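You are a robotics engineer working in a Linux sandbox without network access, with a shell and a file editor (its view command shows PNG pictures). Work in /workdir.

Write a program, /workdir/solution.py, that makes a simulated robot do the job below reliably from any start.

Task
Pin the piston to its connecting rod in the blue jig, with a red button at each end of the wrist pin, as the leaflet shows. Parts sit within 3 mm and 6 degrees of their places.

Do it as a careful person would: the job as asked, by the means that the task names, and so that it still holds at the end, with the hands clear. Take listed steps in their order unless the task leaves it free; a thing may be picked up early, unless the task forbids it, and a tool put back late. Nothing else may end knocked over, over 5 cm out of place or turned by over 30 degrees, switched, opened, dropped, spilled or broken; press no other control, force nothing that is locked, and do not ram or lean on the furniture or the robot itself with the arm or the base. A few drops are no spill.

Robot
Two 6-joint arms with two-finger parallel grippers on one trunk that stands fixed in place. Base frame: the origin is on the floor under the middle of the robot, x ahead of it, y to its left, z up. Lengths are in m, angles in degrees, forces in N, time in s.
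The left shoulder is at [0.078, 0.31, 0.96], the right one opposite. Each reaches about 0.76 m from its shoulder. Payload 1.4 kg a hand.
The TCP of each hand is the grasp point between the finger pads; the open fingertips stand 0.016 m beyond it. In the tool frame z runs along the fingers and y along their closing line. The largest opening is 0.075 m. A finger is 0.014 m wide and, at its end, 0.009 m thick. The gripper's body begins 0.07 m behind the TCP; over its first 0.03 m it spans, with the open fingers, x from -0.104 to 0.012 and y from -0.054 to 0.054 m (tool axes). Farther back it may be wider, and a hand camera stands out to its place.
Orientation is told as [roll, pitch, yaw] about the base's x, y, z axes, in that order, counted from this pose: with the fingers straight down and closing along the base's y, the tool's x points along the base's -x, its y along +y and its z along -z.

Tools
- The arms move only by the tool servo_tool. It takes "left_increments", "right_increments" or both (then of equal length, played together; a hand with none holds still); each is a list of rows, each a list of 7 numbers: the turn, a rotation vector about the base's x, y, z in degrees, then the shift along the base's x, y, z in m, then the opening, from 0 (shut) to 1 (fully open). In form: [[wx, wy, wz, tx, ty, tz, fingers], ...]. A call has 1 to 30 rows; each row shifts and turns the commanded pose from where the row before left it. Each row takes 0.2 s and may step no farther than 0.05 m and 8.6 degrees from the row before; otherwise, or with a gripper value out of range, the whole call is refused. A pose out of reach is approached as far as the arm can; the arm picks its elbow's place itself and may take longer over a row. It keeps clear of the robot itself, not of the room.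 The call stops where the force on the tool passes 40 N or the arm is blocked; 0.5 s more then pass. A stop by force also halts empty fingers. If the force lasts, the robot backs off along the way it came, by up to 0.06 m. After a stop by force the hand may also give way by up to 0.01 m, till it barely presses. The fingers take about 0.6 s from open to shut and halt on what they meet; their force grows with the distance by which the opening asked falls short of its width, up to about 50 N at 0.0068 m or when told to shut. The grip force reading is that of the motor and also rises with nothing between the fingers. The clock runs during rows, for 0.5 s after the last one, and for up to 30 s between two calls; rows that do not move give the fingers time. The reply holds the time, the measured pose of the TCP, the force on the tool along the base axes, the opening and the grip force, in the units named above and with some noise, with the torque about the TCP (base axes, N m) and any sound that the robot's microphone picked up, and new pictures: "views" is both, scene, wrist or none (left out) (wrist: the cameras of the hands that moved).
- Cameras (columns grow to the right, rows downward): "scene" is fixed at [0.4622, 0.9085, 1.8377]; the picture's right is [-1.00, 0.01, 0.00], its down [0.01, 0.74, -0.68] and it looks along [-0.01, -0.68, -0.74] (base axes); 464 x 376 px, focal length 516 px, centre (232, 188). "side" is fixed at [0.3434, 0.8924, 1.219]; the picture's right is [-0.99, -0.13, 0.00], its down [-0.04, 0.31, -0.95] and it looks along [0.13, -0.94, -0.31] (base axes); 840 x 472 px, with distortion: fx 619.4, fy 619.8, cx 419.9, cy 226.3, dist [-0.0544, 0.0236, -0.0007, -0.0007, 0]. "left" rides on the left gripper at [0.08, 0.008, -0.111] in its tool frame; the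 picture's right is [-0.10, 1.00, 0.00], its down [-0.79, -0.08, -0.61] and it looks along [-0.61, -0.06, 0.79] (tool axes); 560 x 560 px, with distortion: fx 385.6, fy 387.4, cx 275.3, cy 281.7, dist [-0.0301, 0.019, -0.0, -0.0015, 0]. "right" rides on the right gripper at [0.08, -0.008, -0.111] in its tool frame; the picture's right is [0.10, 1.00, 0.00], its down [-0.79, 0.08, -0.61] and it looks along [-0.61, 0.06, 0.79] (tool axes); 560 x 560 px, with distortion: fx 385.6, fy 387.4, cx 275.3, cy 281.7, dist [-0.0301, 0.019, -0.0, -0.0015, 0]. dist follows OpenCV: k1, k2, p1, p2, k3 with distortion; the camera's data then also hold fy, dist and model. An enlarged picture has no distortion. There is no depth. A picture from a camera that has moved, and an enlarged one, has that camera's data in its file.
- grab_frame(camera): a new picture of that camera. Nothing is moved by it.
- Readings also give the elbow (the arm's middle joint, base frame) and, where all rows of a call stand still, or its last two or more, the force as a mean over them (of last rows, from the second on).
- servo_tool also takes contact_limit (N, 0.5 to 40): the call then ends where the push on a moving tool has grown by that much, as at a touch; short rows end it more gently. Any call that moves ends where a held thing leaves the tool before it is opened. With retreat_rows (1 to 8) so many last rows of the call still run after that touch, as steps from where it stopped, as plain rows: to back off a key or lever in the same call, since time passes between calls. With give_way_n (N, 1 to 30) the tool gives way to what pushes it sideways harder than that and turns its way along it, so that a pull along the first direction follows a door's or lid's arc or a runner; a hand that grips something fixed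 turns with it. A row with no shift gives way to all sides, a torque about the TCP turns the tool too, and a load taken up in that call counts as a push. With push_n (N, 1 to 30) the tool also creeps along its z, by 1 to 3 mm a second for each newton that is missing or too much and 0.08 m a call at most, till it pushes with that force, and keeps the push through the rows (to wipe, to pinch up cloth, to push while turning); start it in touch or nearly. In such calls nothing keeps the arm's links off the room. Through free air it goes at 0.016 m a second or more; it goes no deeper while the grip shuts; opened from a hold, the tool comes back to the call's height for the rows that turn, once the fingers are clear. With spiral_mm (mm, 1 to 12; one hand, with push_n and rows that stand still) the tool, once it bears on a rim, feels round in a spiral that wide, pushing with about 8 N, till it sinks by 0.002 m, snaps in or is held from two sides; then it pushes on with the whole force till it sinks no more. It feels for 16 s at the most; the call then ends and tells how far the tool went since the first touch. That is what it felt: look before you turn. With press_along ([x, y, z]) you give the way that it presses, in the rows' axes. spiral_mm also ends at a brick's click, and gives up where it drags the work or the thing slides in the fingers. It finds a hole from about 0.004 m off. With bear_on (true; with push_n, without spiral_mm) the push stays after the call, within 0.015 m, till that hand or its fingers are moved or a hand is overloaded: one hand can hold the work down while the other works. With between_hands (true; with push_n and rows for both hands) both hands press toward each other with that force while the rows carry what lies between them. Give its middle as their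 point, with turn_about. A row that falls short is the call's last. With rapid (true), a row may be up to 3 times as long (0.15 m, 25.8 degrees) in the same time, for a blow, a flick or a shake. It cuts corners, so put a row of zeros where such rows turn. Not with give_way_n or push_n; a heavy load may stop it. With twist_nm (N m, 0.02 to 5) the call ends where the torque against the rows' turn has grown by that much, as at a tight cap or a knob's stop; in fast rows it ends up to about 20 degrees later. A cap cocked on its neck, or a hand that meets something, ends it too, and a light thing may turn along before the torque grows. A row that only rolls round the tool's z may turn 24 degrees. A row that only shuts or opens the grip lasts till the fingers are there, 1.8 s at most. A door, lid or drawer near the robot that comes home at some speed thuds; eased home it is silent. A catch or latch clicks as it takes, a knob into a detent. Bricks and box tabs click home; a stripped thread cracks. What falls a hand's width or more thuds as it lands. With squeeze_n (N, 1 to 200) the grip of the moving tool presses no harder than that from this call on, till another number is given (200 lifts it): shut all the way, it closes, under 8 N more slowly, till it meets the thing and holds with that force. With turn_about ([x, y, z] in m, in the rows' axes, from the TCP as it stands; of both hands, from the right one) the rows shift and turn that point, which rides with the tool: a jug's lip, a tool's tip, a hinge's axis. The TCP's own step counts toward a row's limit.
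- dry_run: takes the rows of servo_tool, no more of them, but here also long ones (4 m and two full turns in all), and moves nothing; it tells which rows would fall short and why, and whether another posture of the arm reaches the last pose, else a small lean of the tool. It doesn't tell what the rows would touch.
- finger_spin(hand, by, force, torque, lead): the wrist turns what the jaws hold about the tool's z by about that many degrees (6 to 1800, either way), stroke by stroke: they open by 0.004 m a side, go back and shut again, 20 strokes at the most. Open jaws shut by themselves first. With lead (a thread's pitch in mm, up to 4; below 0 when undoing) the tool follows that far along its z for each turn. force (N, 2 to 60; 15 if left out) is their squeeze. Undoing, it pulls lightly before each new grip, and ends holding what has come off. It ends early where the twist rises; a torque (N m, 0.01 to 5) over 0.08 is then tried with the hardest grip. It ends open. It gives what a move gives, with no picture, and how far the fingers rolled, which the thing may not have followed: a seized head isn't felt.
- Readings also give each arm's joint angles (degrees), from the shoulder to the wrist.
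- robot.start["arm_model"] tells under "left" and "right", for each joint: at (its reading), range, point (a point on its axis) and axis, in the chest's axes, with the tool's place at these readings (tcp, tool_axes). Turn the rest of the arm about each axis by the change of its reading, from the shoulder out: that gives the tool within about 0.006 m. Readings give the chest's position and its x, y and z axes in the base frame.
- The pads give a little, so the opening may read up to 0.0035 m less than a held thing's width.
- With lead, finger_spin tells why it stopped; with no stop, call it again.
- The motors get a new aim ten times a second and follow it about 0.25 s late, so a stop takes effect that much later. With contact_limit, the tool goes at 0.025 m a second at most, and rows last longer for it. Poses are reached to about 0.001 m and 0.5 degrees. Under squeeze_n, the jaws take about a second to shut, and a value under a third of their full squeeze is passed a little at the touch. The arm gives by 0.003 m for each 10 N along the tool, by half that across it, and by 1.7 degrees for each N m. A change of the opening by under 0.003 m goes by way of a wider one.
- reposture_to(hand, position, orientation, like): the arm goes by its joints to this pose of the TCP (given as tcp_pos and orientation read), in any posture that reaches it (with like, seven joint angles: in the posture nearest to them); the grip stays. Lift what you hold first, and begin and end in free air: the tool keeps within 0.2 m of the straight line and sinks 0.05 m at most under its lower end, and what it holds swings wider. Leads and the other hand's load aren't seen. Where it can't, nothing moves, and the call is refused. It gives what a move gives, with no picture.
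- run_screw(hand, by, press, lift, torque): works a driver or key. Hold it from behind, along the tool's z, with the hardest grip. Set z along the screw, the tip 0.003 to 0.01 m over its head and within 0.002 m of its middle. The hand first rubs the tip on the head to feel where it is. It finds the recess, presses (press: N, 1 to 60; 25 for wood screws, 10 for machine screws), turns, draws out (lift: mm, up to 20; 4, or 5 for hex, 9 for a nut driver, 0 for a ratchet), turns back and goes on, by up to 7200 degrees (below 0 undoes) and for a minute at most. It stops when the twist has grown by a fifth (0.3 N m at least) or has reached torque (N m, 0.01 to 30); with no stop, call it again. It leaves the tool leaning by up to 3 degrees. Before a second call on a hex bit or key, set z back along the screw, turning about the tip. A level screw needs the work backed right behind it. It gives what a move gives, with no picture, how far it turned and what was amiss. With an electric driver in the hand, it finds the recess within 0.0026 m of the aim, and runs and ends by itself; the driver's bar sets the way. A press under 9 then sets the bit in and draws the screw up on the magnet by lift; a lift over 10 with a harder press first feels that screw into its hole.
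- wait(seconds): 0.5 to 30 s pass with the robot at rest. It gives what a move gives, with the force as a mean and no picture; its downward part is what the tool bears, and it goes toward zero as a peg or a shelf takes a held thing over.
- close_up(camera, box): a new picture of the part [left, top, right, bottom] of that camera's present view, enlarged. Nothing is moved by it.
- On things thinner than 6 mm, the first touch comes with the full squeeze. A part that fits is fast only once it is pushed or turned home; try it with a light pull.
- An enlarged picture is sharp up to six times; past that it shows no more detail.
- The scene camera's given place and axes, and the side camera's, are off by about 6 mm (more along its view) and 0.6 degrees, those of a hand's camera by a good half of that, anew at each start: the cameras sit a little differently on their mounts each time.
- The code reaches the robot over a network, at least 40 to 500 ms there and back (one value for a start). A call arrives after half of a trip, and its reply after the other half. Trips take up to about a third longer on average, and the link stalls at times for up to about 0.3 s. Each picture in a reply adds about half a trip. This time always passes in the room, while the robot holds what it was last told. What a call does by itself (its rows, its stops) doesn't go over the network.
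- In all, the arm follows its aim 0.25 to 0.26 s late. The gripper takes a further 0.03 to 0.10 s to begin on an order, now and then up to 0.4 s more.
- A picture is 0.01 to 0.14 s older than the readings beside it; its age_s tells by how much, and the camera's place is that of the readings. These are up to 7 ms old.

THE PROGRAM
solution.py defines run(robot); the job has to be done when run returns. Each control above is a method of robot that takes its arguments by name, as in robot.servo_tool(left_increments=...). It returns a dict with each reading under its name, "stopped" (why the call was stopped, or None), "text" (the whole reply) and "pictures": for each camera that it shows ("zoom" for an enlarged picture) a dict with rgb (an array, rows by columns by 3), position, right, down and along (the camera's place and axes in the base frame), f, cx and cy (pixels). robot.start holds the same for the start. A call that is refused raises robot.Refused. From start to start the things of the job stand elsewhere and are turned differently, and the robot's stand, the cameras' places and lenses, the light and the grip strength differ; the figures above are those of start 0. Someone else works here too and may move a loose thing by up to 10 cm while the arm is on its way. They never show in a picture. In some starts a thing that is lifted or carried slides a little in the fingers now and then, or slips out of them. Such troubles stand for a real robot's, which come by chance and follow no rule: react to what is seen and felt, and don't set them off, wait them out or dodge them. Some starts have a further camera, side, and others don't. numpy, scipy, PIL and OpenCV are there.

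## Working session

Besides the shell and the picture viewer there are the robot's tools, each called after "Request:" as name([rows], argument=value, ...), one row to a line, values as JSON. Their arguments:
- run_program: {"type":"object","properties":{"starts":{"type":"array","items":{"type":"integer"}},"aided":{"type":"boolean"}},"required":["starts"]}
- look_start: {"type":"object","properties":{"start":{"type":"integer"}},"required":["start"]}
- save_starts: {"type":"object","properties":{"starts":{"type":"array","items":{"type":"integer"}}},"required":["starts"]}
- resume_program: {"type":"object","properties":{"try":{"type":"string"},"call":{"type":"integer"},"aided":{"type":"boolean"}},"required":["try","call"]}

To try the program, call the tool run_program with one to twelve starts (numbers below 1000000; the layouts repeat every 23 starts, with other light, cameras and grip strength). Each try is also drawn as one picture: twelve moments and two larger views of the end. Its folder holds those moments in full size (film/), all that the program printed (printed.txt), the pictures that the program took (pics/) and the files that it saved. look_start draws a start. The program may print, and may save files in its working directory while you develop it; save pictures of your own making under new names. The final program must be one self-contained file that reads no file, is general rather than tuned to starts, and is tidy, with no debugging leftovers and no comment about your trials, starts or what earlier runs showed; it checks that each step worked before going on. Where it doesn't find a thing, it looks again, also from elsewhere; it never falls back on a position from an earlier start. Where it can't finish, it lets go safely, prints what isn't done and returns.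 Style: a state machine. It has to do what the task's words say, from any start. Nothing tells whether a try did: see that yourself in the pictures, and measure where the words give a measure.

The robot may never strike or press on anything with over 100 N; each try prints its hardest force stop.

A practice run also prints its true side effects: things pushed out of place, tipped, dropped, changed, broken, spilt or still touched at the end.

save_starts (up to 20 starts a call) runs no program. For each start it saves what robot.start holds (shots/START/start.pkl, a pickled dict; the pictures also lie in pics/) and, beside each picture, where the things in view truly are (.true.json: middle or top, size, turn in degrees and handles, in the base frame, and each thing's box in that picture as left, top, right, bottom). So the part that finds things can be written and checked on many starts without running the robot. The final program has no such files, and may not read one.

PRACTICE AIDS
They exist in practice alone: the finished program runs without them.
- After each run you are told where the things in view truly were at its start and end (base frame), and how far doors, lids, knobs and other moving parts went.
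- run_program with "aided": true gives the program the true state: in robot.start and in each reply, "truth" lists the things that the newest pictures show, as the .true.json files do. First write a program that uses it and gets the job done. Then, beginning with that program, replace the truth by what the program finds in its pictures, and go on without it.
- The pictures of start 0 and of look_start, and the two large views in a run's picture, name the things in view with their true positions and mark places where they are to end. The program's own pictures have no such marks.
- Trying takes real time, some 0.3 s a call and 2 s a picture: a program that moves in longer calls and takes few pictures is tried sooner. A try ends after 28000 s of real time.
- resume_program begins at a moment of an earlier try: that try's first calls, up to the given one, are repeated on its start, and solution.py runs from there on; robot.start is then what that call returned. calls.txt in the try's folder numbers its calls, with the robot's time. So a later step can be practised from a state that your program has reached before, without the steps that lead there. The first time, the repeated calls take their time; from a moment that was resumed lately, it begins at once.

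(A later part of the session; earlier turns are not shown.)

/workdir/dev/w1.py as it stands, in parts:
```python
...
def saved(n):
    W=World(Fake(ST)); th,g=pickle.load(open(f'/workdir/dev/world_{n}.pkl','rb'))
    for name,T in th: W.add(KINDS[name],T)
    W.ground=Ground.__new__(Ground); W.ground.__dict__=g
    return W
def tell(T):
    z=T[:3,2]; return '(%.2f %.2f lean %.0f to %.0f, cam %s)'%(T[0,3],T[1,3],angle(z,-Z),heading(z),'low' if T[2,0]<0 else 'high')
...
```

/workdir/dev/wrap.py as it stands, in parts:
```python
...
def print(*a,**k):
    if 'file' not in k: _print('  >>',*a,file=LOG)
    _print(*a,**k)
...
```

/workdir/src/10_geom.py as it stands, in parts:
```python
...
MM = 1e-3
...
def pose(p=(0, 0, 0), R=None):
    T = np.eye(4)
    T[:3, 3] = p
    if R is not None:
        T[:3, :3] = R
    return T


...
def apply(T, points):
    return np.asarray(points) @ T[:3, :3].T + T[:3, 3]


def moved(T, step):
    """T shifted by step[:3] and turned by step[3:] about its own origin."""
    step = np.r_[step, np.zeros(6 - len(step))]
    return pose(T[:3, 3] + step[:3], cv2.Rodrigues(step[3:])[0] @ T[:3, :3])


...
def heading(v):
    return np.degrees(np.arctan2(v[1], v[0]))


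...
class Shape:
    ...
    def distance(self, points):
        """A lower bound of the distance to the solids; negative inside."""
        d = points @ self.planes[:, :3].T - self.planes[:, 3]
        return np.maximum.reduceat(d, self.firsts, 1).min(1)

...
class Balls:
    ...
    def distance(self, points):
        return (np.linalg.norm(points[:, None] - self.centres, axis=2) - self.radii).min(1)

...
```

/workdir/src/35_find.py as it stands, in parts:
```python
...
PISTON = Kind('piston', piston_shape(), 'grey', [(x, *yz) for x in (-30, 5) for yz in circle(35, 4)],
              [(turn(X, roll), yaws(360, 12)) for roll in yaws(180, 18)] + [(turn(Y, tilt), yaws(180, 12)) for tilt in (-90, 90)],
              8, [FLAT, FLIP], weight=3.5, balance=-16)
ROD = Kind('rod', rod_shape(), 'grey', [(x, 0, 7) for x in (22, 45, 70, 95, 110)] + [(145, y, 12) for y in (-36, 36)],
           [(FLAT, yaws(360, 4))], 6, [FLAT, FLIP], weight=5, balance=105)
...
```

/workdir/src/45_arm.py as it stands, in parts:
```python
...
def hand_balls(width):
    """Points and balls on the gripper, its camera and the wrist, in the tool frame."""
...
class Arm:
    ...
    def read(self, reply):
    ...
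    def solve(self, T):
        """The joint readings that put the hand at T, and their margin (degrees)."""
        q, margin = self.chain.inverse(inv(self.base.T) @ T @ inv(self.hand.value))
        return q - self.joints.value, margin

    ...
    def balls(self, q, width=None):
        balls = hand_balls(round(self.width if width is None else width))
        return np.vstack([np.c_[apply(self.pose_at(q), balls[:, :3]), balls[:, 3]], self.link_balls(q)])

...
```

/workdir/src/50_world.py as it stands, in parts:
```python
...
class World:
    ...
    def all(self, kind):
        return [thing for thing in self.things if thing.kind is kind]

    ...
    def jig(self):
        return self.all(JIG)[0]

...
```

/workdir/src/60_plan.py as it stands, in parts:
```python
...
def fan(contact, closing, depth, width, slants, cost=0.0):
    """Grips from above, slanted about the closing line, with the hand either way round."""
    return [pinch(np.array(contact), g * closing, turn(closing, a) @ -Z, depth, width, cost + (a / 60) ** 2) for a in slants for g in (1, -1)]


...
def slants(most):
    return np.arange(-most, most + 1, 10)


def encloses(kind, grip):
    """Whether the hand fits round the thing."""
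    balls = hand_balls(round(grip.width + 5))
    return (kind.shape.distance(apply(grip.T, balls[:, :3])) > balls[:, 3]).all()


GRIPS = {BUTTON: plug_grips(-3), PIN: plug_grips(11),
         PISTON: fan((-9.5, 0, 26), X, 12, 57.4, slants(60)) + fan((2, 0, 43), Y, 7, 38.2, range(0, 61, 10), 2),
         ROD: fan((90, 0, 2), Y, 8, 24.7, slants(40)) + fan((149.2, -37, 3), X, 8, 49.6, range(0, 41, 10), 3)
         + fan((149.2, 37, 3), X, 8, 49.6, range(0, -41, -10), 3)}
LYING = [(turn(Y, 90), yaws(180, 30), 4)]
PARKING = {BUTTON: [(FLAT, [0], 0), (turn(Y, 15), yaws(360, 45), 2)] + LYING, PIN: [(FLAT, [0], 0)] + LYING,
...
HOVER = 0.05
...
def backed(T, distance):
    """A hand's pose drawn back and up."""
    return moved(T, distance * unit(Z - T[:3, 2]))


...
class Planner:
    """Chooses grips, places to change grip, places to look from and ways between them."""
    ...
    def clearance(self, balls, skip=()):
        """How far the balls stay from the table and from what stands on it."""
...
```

View /workdir/pics/a.png

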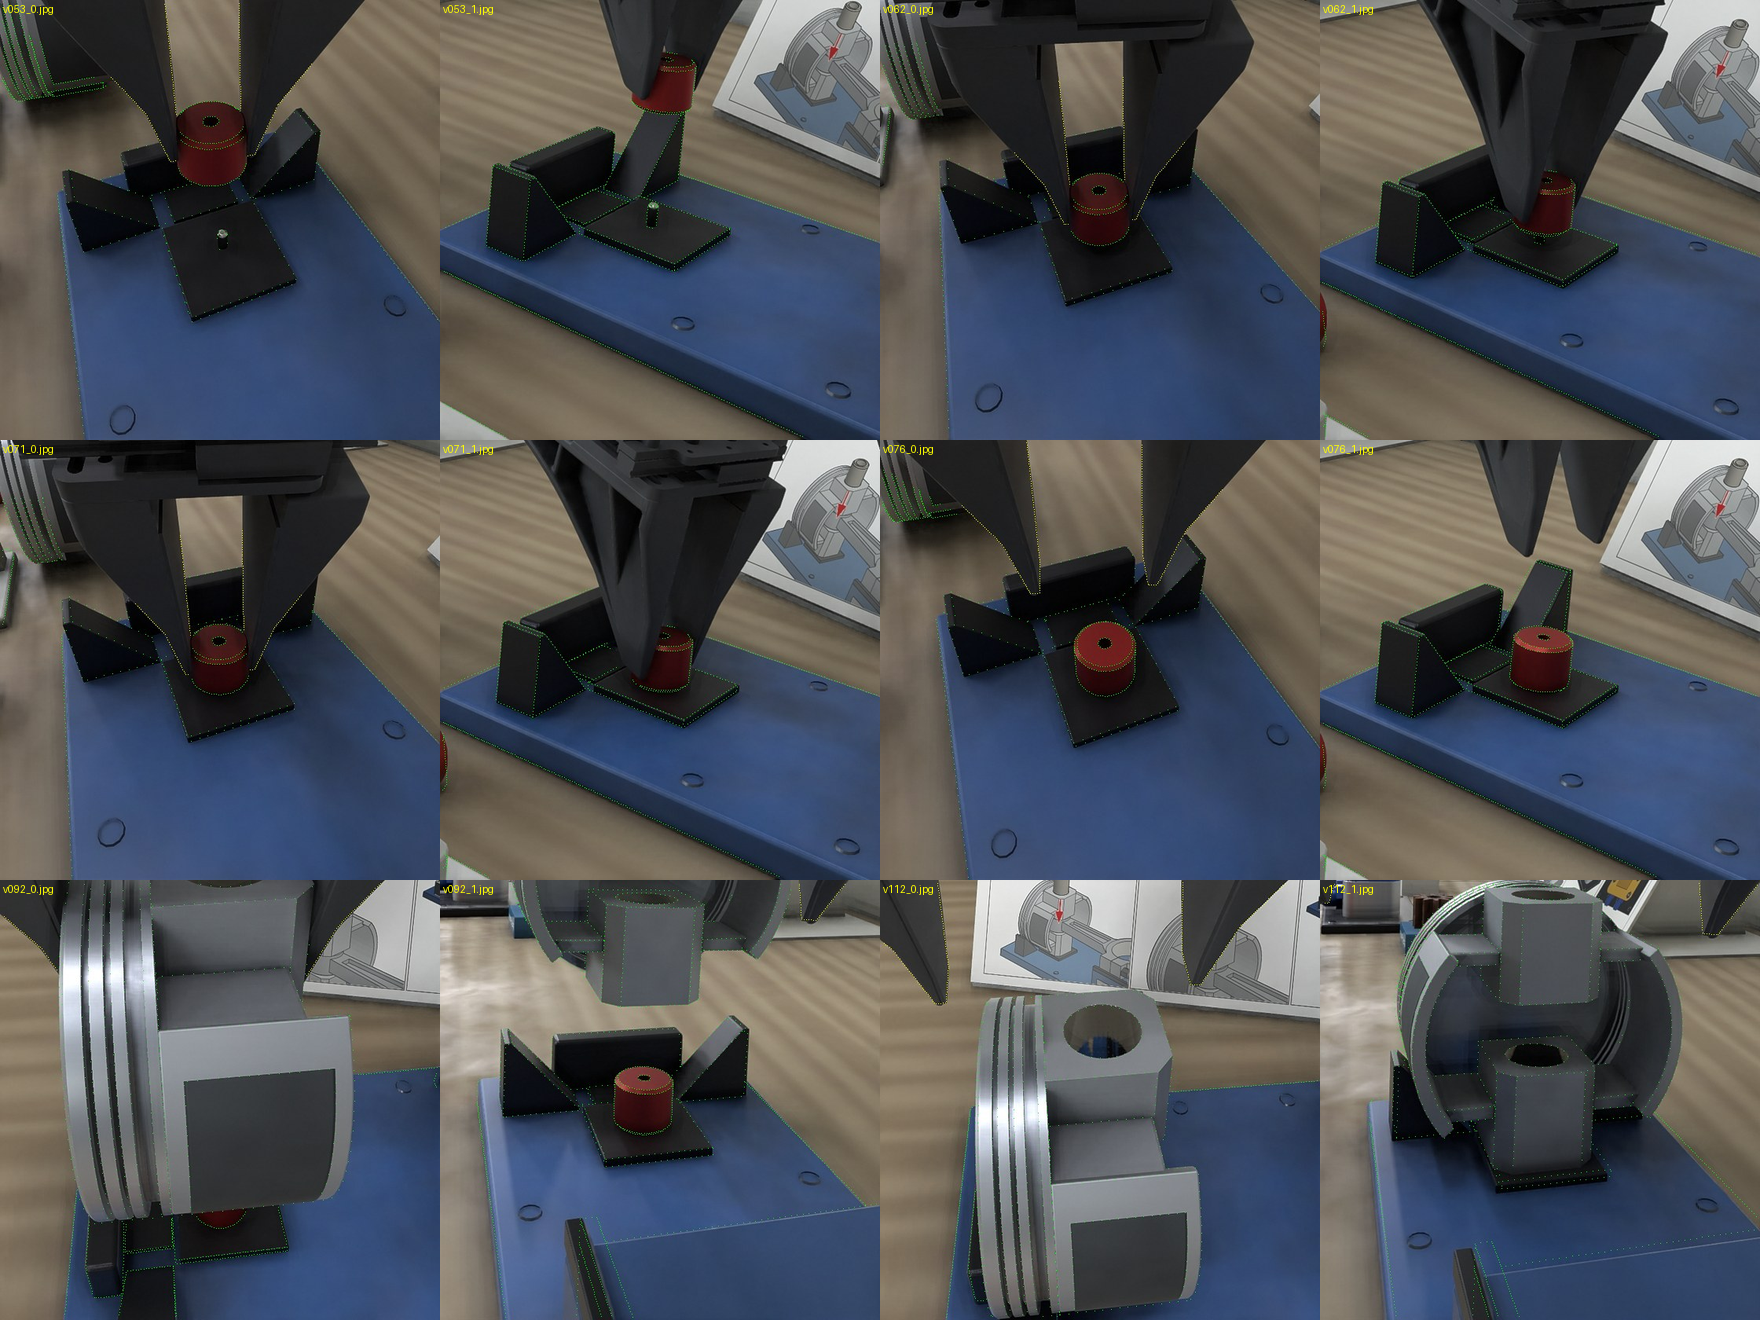

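```bash
cd /workdir && df -h . | tail -1; cat dev/w1.py; cat dev/u10.py; grep -h TEXT runs/02*/log.txt | cut -c1-330 | sort -k3 | uniq -f2 | head; cat > dev/w2.py <<'E'
exec(open('/workdir/dev/v.py').read())
def fitm(kind,grip,extra):
    b=hand_balls(round(grip.width+extra)); return (kind.shape.distance(apply(grip.T,b[:,:3]))-b[:,3]).min()*1e3
for x,w in((60,22.1),(70,23),(80,23.9),(90,24.7)):
    print(x,[(a,[round(fitm(ROD,g,5),1) for g in fan((x,0,2),Y,8,w,[a])]) for a in range(-50,51,10)])
for xx,w in((149.2,49.6),(145.4,42)):
  for y in (-37,-40):
    print(xx,y,[(a,[round(fitm(ROD,g,5),1) for g in fan((xx,y,3),X,8,w,[a])]) for a in range(0,51,10)])
print([(a,[round(fitm(PISTON,g,5),1) for g in fan((2,0,43),Y,7,38.2,[a])]) for a in range(-90,91,10)])
print(fan((2,0,43),Y,7,38.2,[40])[0].T)
E
OMP_NUM_THREADS=1 python3 dev/w2.py | sed 's/np.float64//g'
```

```text
/dev/vda        252G  3.9G   78G   5% /
exec(open('/workdir/dev/v.py').read())
class Fake:
    def __init__(s,st): s.start=st
ST=load('014_start100')[0]
KINDS={k.name:k for k in (JIG,CRADLE,STRIP,PISTON,ROD,PIN,BUTTON)}
def saved(n):
    W=World(Fake(ST)); th,g=pickle.load(open(f'/workdir/dev/world_{n}.pkl','rb'))
    for name,T in th: W.add(KINDS[name],T)
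    W.ground=Ground.__new__(Ground); W.ground.__dict__=g
    return W
def tell(T):
    z=T[:3,2]; return '(%.2f %.2f lean %.0f to %.0f, cam %s)'%(T[0,3],T[1,3],angle(z,-Z),heading(z),'low' if T[2,0]<0 else 'high')
if __name__=='__main__':
  for n in map(int,sys.argv[1:]):
    W=saved(n); P=Planner(W); J=W.jig.T; print(n,'peg',J[:2,3])
    B=W.all(BUTTON)
    for things,z,entry,dz in ((B[:1],24,20*Z,0),(W.all(PISTON),64.8,25*Z,0),(W.all(ROD),63.7,50*X,0),(W.all(PIN),64.5,45*Z,40),(B[1:],105,10*Z,13)):
        if not things: continue
        th=things[0]; t=time.time()
        try:
            legs=P.route(th,J@pose((z+dz)*MM*Z),J[:3,:3]@entry*MM)
            print('  ',th.kind.name,'%.1fs'%(time.time()-t),' | '.join(f'{a.side[0]} w{g.width:.0f} {tell(A@g.T)}->{tell(Bp@g.T)}' for a,g,A,Bp in legs))
        except Setback as e: print('  ',th.kind.name,'%.1fs'%(time.time()-t),e,th.p)
        th.value=J@pose(z*MM*Z)
exec(open('/workdir/dev/v.py').read())
class Fake:
    def __init__(s,st): s.start=st
    def grab_frame(s,camera): return s.rep
def world(n):
    st,shots,LL,RL=load(f'01[45]_start{n}'); R=Fake(st); W=World(R); views=[]
    for cam,qL,qR,rL,rR,rep in shots[-8:]:
        W.arms[0].read(rL); W.arms[1].read(rR); R.rep=rep; views.append(W.snapshot(W.arms[cam=='right']))
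    W.take_stock(views); truth={(t['name'],tuple(t['centre'])):t for s in shots for t in s[-1]['truth']}
    return W,views,list(truth.values())
if __name__=='__main__':
  for n in (list(range(92,104))[int(sys.argv[1])::2] if len(sys.argv[1])==1 else map(int,sys.argv[1:])):
    t=time.time(); W,views,truth=world(n); line=f'{n} {time.time()-t:.0f}s'; es=[]
    for b in W.things:
        os_=[o for o in (Outline(v,b,W.things) for v in views) if len(o)>8]
        for o in os_: o.search(3)
        c=apply(b.T,[{PISTON:-0.0085,ROD:0.0835}.get(b.kind,0),0,0]); ts=[np.array(x['centre']) for x in truth if x['name'].endswith(b.kind.name)]
        line+=f' | {b.kind.name[:3]} {agreement(os_):.2f}'+(' %.0f,%.0f,%.0f'%tuple(min((c-x for x in ts),key=np.linalg.norm)*1e3) if ts else '')
    print(line,flush=True)
    G=W.ground; m=np.dstack([np.clip((G.room<0).sum(2)*20,0,255),G.bare*110,G.footprints(W.things)*255]).astype(np.uint8)[::-1,::-1]
    sheet([draw(v,W.things,W.things)[::-1,::-1][170:] for v in views]+[cv2.resize(m,None,fx=4.8,fy=4.8,interpolation=0)],3,f'/workdir/pics/det_{n}.png')
    pickle.dump(([(b.kind.name,b.T) for b in W.things],G.__dict__),open(f'/workdir/dev/world_{n}.pkl','wb'))
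   TEXT 120 stopped in row 12 (left hand): the held thing left the tool; the commanded pose is now the measured one
60 [(-50, [(1.9), (-1.9)]), (-40, [(1.9), (-1.3)]), (-30, [(1.9), (-1.4)]), (-20, [(1.8), (-1.3)]), (-10, [(1.8), (-0.9)]), (0, [(1.5), (2.2)]), (10, [(-0.8), (2.2)]), (20, [(-6.4), (2.3)]), (30, [(-11.0), (2.4)]), (40, [(-13.9), (2.4)]), (50, [(-18.3), (2.5)])]
70 [(-50, [(2.0), (-5.7)]), (-40, [(2.0), (-1.4)]), (-30, [(2.0), (-1.4)]), (-20, [(1.9), (-1.5)]), (-10, [(1.8), (2.2)]), (0, [(-0.1), (2.2)]), (10, [(-3.5), (2.3)]), (20, [(-9.9), (2.4)]), (30, [(-11.0), (2.4)]), (40, [(-12.2), (2.5)]), (50, [(-18.0), (2.6)])]
80 [(-50, [(2.1), (-12.0)]), (-40, [(2.1), (-1.9)]), (-30, [(2.1), (-1.2)]), (-20, [(1.5), (-1.1)]), (-10, [(-0.2), (2.2)]), (0, [(-3.0), (2.3)]), (10, [(-8.2), (2.4)]), (20, [(-11.2), (2.4)]), (30, [(-9.5), (2.5)]), (40, [(-10.1), (2.6)]), (50, [(-17.1), (2.7)])]
90 [(-50, [(0.9), (-18.0)]), (-40, [(0.8), (-11.0)]), (-30, [(1.0), (-0.2)]), (-20, [(-1.1), (2.3)]), (-10, [(-3.9), (2.3)]), (0, [(-7.7), (2.4)]), (10, [(-9.4), (2.4)]), (20, [(-11.2), (2.5)]), (30, [(-10.7), (2.5)]), (40, [(-10.1), (2.1)]), (50, [(-10.7), (0.6)])]
149.2 -37 [(0, [(1.9), (-7.7)]), (10, [(0.9), (-7.9)]), (20, [(0.1), (-4.8)]), (30, [(-0.5), (-2.3)]), (40, [(-0.9), (-2.5)]), (50, [(-1.1), (-2.4)])]
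149.2 -40 [(0, [(2.7), (-6.7)]), (10, [(2.7), (-6.0)]), (20, [(2.5), (-4.8)]), (30, [(1.8), (-1.3)]), (40, [(1.4), (-0.1)]), (50, [(1.3), (0.0)])]
145.4 -37 [(0, [(-0.4), (-7.9)]), (10, [(0.5), (-8.0)]), (20, [(-0.0), (-4.8)]), (30, [(-0.7), (-2.4)]), (40, [(-1.1), (-2.6)]), (50, [(-1.2), (-2.5)])]
145.4 -40 [(0, [(-2.7), (-6.7)]), (10, [(-2.1), (-6.2)]), (20, [(-1.3), (-4.8)]), (30, [(-0.7), (-1.3)]), (40, [(-0.2), (-0.2)]), (50, [(0.9), (-0.1)])]
[(-90, [(-6.4), (-6.4)]), (-80, [(-3.9), (-8.9)]), (-70, [(0.4), (-8.7)]), (-60, [(1.8), (-8.5)]), (-50, [(2.4), (-7.0)]), (-40, [(2.4), (-6.8)]), (-30, [(2.4), (-9.6)]), (-20, [(2.4), (-8.1)]), (-10, [(2.4), (-4.9)]), (0, [(2.4), (-0.1)]), (10, [(2.4), (-0.1)]), (20, [(2.4), (1.9)]), (30, [(1.5), (2.4)]), (40, [(1.0), (2.4)]), (50, [(0.7), (2.4)]), (60, [(0.8), (2.4)]), (70, [(0.9), (2.4)]), (80, [(2.0), (2.4)]), (90, [(2.4), (2.4)])]
[[-0.766  0.    -0.643  0.008]
 [ 0.     1.     0.     0.   ]
 [ 0.643  0.    -0.766  0.05 ]
 [ 0.     0.     0.     1.   ]]
```

```bash
cd /workdir && python3 - <<'E'
import re
p='src/60_plan.py'; s=open(p).read()
s=s.replace("""         PISTON: fan((-9.5, 0, 26), X, 12, 57.4, slants(60)) + fan((2, 0, 43), Y, 7, 38.2, range(0, 61, 10), 2),
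         ROD: fan((90, 0, 2), Y, 8, 24.7, slants(40)) + fan((149.2, -37, 3), X, 8, 49.6, range(0, 41, 10), 3)
         + fan((149.2, 37, 3), X, 8, 49.6, range(0, -41, -10), 3)}
""","""         PISTON: fan((-9.5, 0, 26), X, 12, 57.4, slants(60)) + fan((2, 0, 43), Y, 7, 38.2, range(-40, 71, 10), 2),
         ROD: fan((90, 0, 2), Y, 8, 24.7, slants(50)) + fan((70, 0, 2), Y, 8, 23, slants(50), 2)
         + fan((149.2, -39, 3), X, 8, 49.6, range(0, 51, 10), 3) + fan((149.2, 39, 3), X, 8, 49.6, range(0, -51, -10), 3)}
""")
s=s.replace("balls[:, :3])) > balls[:, 3]).all()","balls[:, :3])) > balls[:, 3] - 0.5 * MM).all()")
open(p,'w').write(s)
E
export OMP_NUM_THREADS=1; (timeout 500 python3 dev/w1.py 92 93 94 95 96 97 > /tmp/a.txt &  timeout 500 python3 dev/w1.py 98 99 100 101 102 103 > /tmp/b.txt; wait); cat /tmp/a.txt /tmp/b.txt | sed 's/ lean / L/g; s/, cam low//g; s/, cam high/ hi/g' | grep -v button
```

```text
92 peg [0.611 0.03 ]
   piston 0.8s r w57 (0.49 0.09 L44 to 91)->(0.42 -0.15 L20 to -0) | l w57 (0.42 -0.15 L40 to -0)->(0.61 0.04 L40 to 0)
   rod 0.3s no grip that is within reach leads to the jig [ 0.574 -0.334  0.739]
   pin 1.2s l w23 (0.59 0.41 L30 to 10)->(0.38 0.53 L55 to -45 hi) | l w23 (0.39 0.52 L45 to -45)->(0.61 0.03 L45 to -30)
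93 peg [0.614 0.122]
   piston 1.1s l w57 (0.45 0.34 L10 to -133 hi)->(0.59 0.36 L10 to -60 hi) | l w57 (0.59 0.36 L30 to -60)->(0.61 0.13 L30 to -1)
   rod 0.4s no grip that is within reach leads to the jig [ 0.603 -0.299  0.739]
   pin 0.9s l w23 (0.52 0.08 L35 to -86)->(0.61 0.12 L35 to -31)
94 peg [0.615 0.034]
   piston 1.2s l w57 (0.45 0.28 L30 to 113 hi)->(0.41 -0.15 L60 to -120) | r w57 (0.41 -0.15 L50 to 60)->(0.61 0.04 L50 to 1)
   rod 0.2s no grip that is within reach leads to the jig [ 0.483 -0.24   0.739]
   pin 0.8s l w23 (0.56 0.14 L44 to -91)->(0.61 0.04 L45 to -29)
95 peg [0.562 0.078]
   piston 1.0s l w57 (0.55 0.23 L65 to 23)->(0.57 0.32 L10 to 90 hi) | l w57 (0.57 0.32 L20 to 90)->(0.56 0.09 L20 to -0)
   rod 0.4s r w25 (0.37 -0.17 L50 to 99)->(0.56 -0.02 L50 to 90)
   pin 1.7s l w23 (0.47 0.08 L25 to -84)->(0.56 0.08 L25 to -30)
96 peg [0.6   0.071]
   piston 1.0s l w57 (0.46 0.27 L29 to 96)->(0.60 0.08 L30 to -1)
   rod 0.4s no grip that is within reach leads to the jig [ 0.502 -0.086  0.74 ]
   pin 0.9s l w23 (0.39 0.11 L35 to -109)->(0.60 0.07 L35 to -31)
97 peg [0.559 0.081]
   piston 1.1s l w38 (0.45 0.35 L20 to 138 hi)->(0.54 0.31 L70 to 30) | l w57 (0.56 0.32 L20 to -60)->(0.56 0.09 L20 to 1)
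   rod 0.5s r w25 (0.45 -0.22 L31 to 2)->(0.42 -0.31 L30 to -100) | r w25 (0.42 -0.32 L50 to 80)->(0.56 -0.01 L50 to 91)
   pin 2.8s no grip that is within reach leads to the jig [0.609 0.071 0.735]
98 peg [0.567 0.023]
   piston 0.9s l w57 (0.51 0.21 L14 to -74)->(0.34 -0.09 L20 to -90) | r w57 (0.34 -0.09 L40 to 90)->(0.56 0.03 L40 to -0)
   rod 0.3s r w25 (0.40 -0.21 L40 to 76)->(0.57 -0.07 L40 to 90)
99 peg [0.558 0.179]
   piston 0.9s l w57 (0.51 0.35 L20 to 91)->(0.56 0.19 L20 to 0)
   rod 0.4s l w25 (0.37 -0.09 L31 to -15)->(0.56 0.09 L30 to -90)
   pin 1.4s l w23 (0.32 0.10 L15 to -124)->(0.56 0.18 L15 to -45)
100 peg [0.52  0.073]
   piston 1.1s l w57 (0.37 0.32 L30 to 124 hi)->(0.42 -0.28 L60 to -90) | r w57 (0.42 -0.28 L40 to 90)->(0.52 0.08 L40 to -1)
   rod 0.4s r w25 (0.35 -0.12 L30 to 26)->(0.52 -0.02 L30 to 89)
   pin 1.9s l w23 (0.43 0.09 L15 to -87)->(0.52 0.07 L15 to -46)
101 peg [0.622 0.026]
   piston 0.8s l w57 (0.41 0.24 L40 to -71)->(0.62 0.04 L40 to 0)
   rod 0.2s no grip that is within reach leads to the jig [ 0.443 -0.176  0.739]
   pin 0.8s l w23 (0.39 -0.03 L45 to -120)->(0.62 0.03 L45 to -30)
102 peg [0.565 0.021]
   piston 0.8s r w38 (0.38 0.25 L50 to 88)->(0.56 0.01 L40 to 90 hi)
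   rod 0.2s r w25 (0.47 -0.35 L40 to 52)->(0.56 -0.07 L40 to 90)
   pin 7.8s l w23 (0.55 0.40 L7 to 29)->(0.53 0.25 L15 to 90) | l w23 (0.53 0.25 L25 to 90 hi)->(0.56 0.03 L65 to -30)
103 peg [0.506 0.071]
   rod 1.1s r w25 (0.29 -0.22 L10 to 80 hi)->(0.56 -0.37 L10 to 80 hi) | r w25 (0.56 -0.37 L20 to -100)->(0.50 -0.02 L20 to 89)
   pin 1.0s no grip that is within reach leads to the jig [0.522 0.451 0.737]
```

```bash
cd /workdir && cat > dev/w3.py <<'E'
import sys; A=sys.argv[1:]; sys.argv=sys.argv[:1]
exec(open('/workdir/dev/w1.py').read())
for n in map(int,A):
    W=saved(n); P=Planner(W); J=W.jig.T; print(n,'peg',J[:2,3], heading(J[:3,0]))
    W.all(PISTON)[0].value=J@pose(64.8*MM*Z); rod=W.all(ROD)[0]; goal=J@pose(64.8*MM*Z)
    for g in GRIPS[ROD]:
        if not encloses(ROD,g): continue
        for tw in ROD.twins:
            T=goal@tw@g.T
            if T[2,2]>-0.3: continue
            for arm in W.arms:
                q,m=arm.solve(np.array([backed(T,HOVER),backed(T,.02),moved(T,J[:3,0]*.05),T]))
                if m.min()>-3: print(arm.side[0],g.width,tell(T),m.round(0),[round(float(P.clearance(arm.balls(j,g.width+10),[rod]))*1e3) for j in q])
E
export OMP_NUM_THREADS=1; python3 dev/w3.py 92 93
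```

```text
92 peg [0.611 0.03 ] -89.55032981459534
93 peg [0.614 0.122] -90.54013043957897
```

```bash
cd /workdir && cat > dev/w2.py <<'E'
exec(open('/workdir/dev/v.py').read())
def fitm(kind,grip,extra):
    b=hand_balls(round(grip.width+extra)); return round(float((kind.shape.distance(apply(grip.T,b[:,:3]))-b[:,3]).min()*1e3),1)
for y,z,d in ((-41,3,8),(-42,3,8),(-42,3,6),(-43,4,8),(-44,4,10),(-41,5,6)):
    print(y,z,d,[(a,[fitm(ROD,fan((149.2,y,z),X,d,49.6,[a])[1],e) for e in (0,5,14)]) for a in range(0,61,10)])
E
OMP_NUM_THREADS=1 python3 dev/w2.py; sed -i 's/fan((149.2, -39, 3), X, 8, 49.6, range(0, 51, 10), 3) + fan((149.2, 39, 3)/fan((149.2, -42, 3), X, 8, 49.6, range(0, 51, 10), 3) + fan((149.2, 42, 3)/' src/60_plan.py;  python3 dev/w3.py 92 93
```

```text
-41 3 8 [(0, [-7.3, -6.7, -6.7]), (10, [-7.4, -5.4, -1.9]), (20, [-4.8, -4.8, -1.6]), (30, [-1.3, -1.3, -1.0]), (40, [-0.8, 0.7, 2.0]), (50, [-0.7, 0.8, 3.6]), (60, [-0.3, 1.2, 3.9])]
-42 3 8 [(0, [-6.7, -6.7, -6.7]), (10, [-6.8, -4.8, -1.2]), (20, [-4.8, -4.6, -1.0]), (30, [-1.3, -1.3, -0.4]), (40, [-0.0, 1.5, 2.0]), (50, [0.1, 1.6, 4.4]), (60, [0.2, 2.0, 4.7])]
-42 3 6 [(0, [-6.7, -4.7, -4.7]), (10, [-6.4, -4.6, -1.0]), (20, [-2.9, -2.9, -0.6]), (30, [0.2, 0.5, 0.5]), (40, [0.2, 2.5, 3.5]), (50, [0.2, 2.7, 5.6]), (60, [0.2, 2.7, 6.1])]
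-43 4 8 [(0, [-5.9, -5.7, -5.7]), (10, [-6.1, -4.2, -1.0]), (20, [-3.8, -3.8, -0.4]), (30, [-0.3, -0.3, 0.3]), (40, [0.2, 2.3, 3.0]), (50, [0.2, 2.4, 5.1]), (60, [0.2, 2.7, 5.5])]
-44 4 10 [(0, [-7.7, -7.7, -6.0]), (10, [-5.5, -3.8, -2.0]), (20, [-5.5, -3.8, -0.9]), (30, [-2.0, -2.0, 0.3]), (40, [0.2, 1.4, 1.4]), (50, [0.2, 2.0, 4.6]), (60, [0.2, 2.2, 5.0])]
-41 5 6 [(0, [-7.3, -5.3, -2.7]), (10, [-4.4, -4.4, -1.6]), (20, [-0.9, -0.9, -0.9]), (30, [0.2, 1.7, 2.5]), (40, [0.2, 1.7, 4.5]), (50, [0.2, 2.0, 4.8]), (60, [0.2, 2.6, 5.3])]
92 peg [0.611 0.03 ] -89.55032981459534
r 49.6 (0.56 -0.12 lean 40 to 0, cam low) [61. 61. 65. 62.] [47, 19, 4, 4]
r 49.6 (0.56 -0.12 lean 50 to 0, cam low) [57. 57. 62. 58.] [46, 19, 4, 4]
93 peg [0.614 0.122] -90.54013043957897
r 49.6 (0.57 -0.03 lean 40 to -1, cam low) [47. 46. 57. 45.] [47, 19, 4, 4]
l 49.6 (0.56 -0.03 lean 50 to -1, cam low) [46. 47. 29. 47.] [46, 19, 4, 4]
r 49.6 (0.56 -0.03 lean 50 to -1, cam low) [49. 49. 53. 50.] [46, 19, 4, 4]
```

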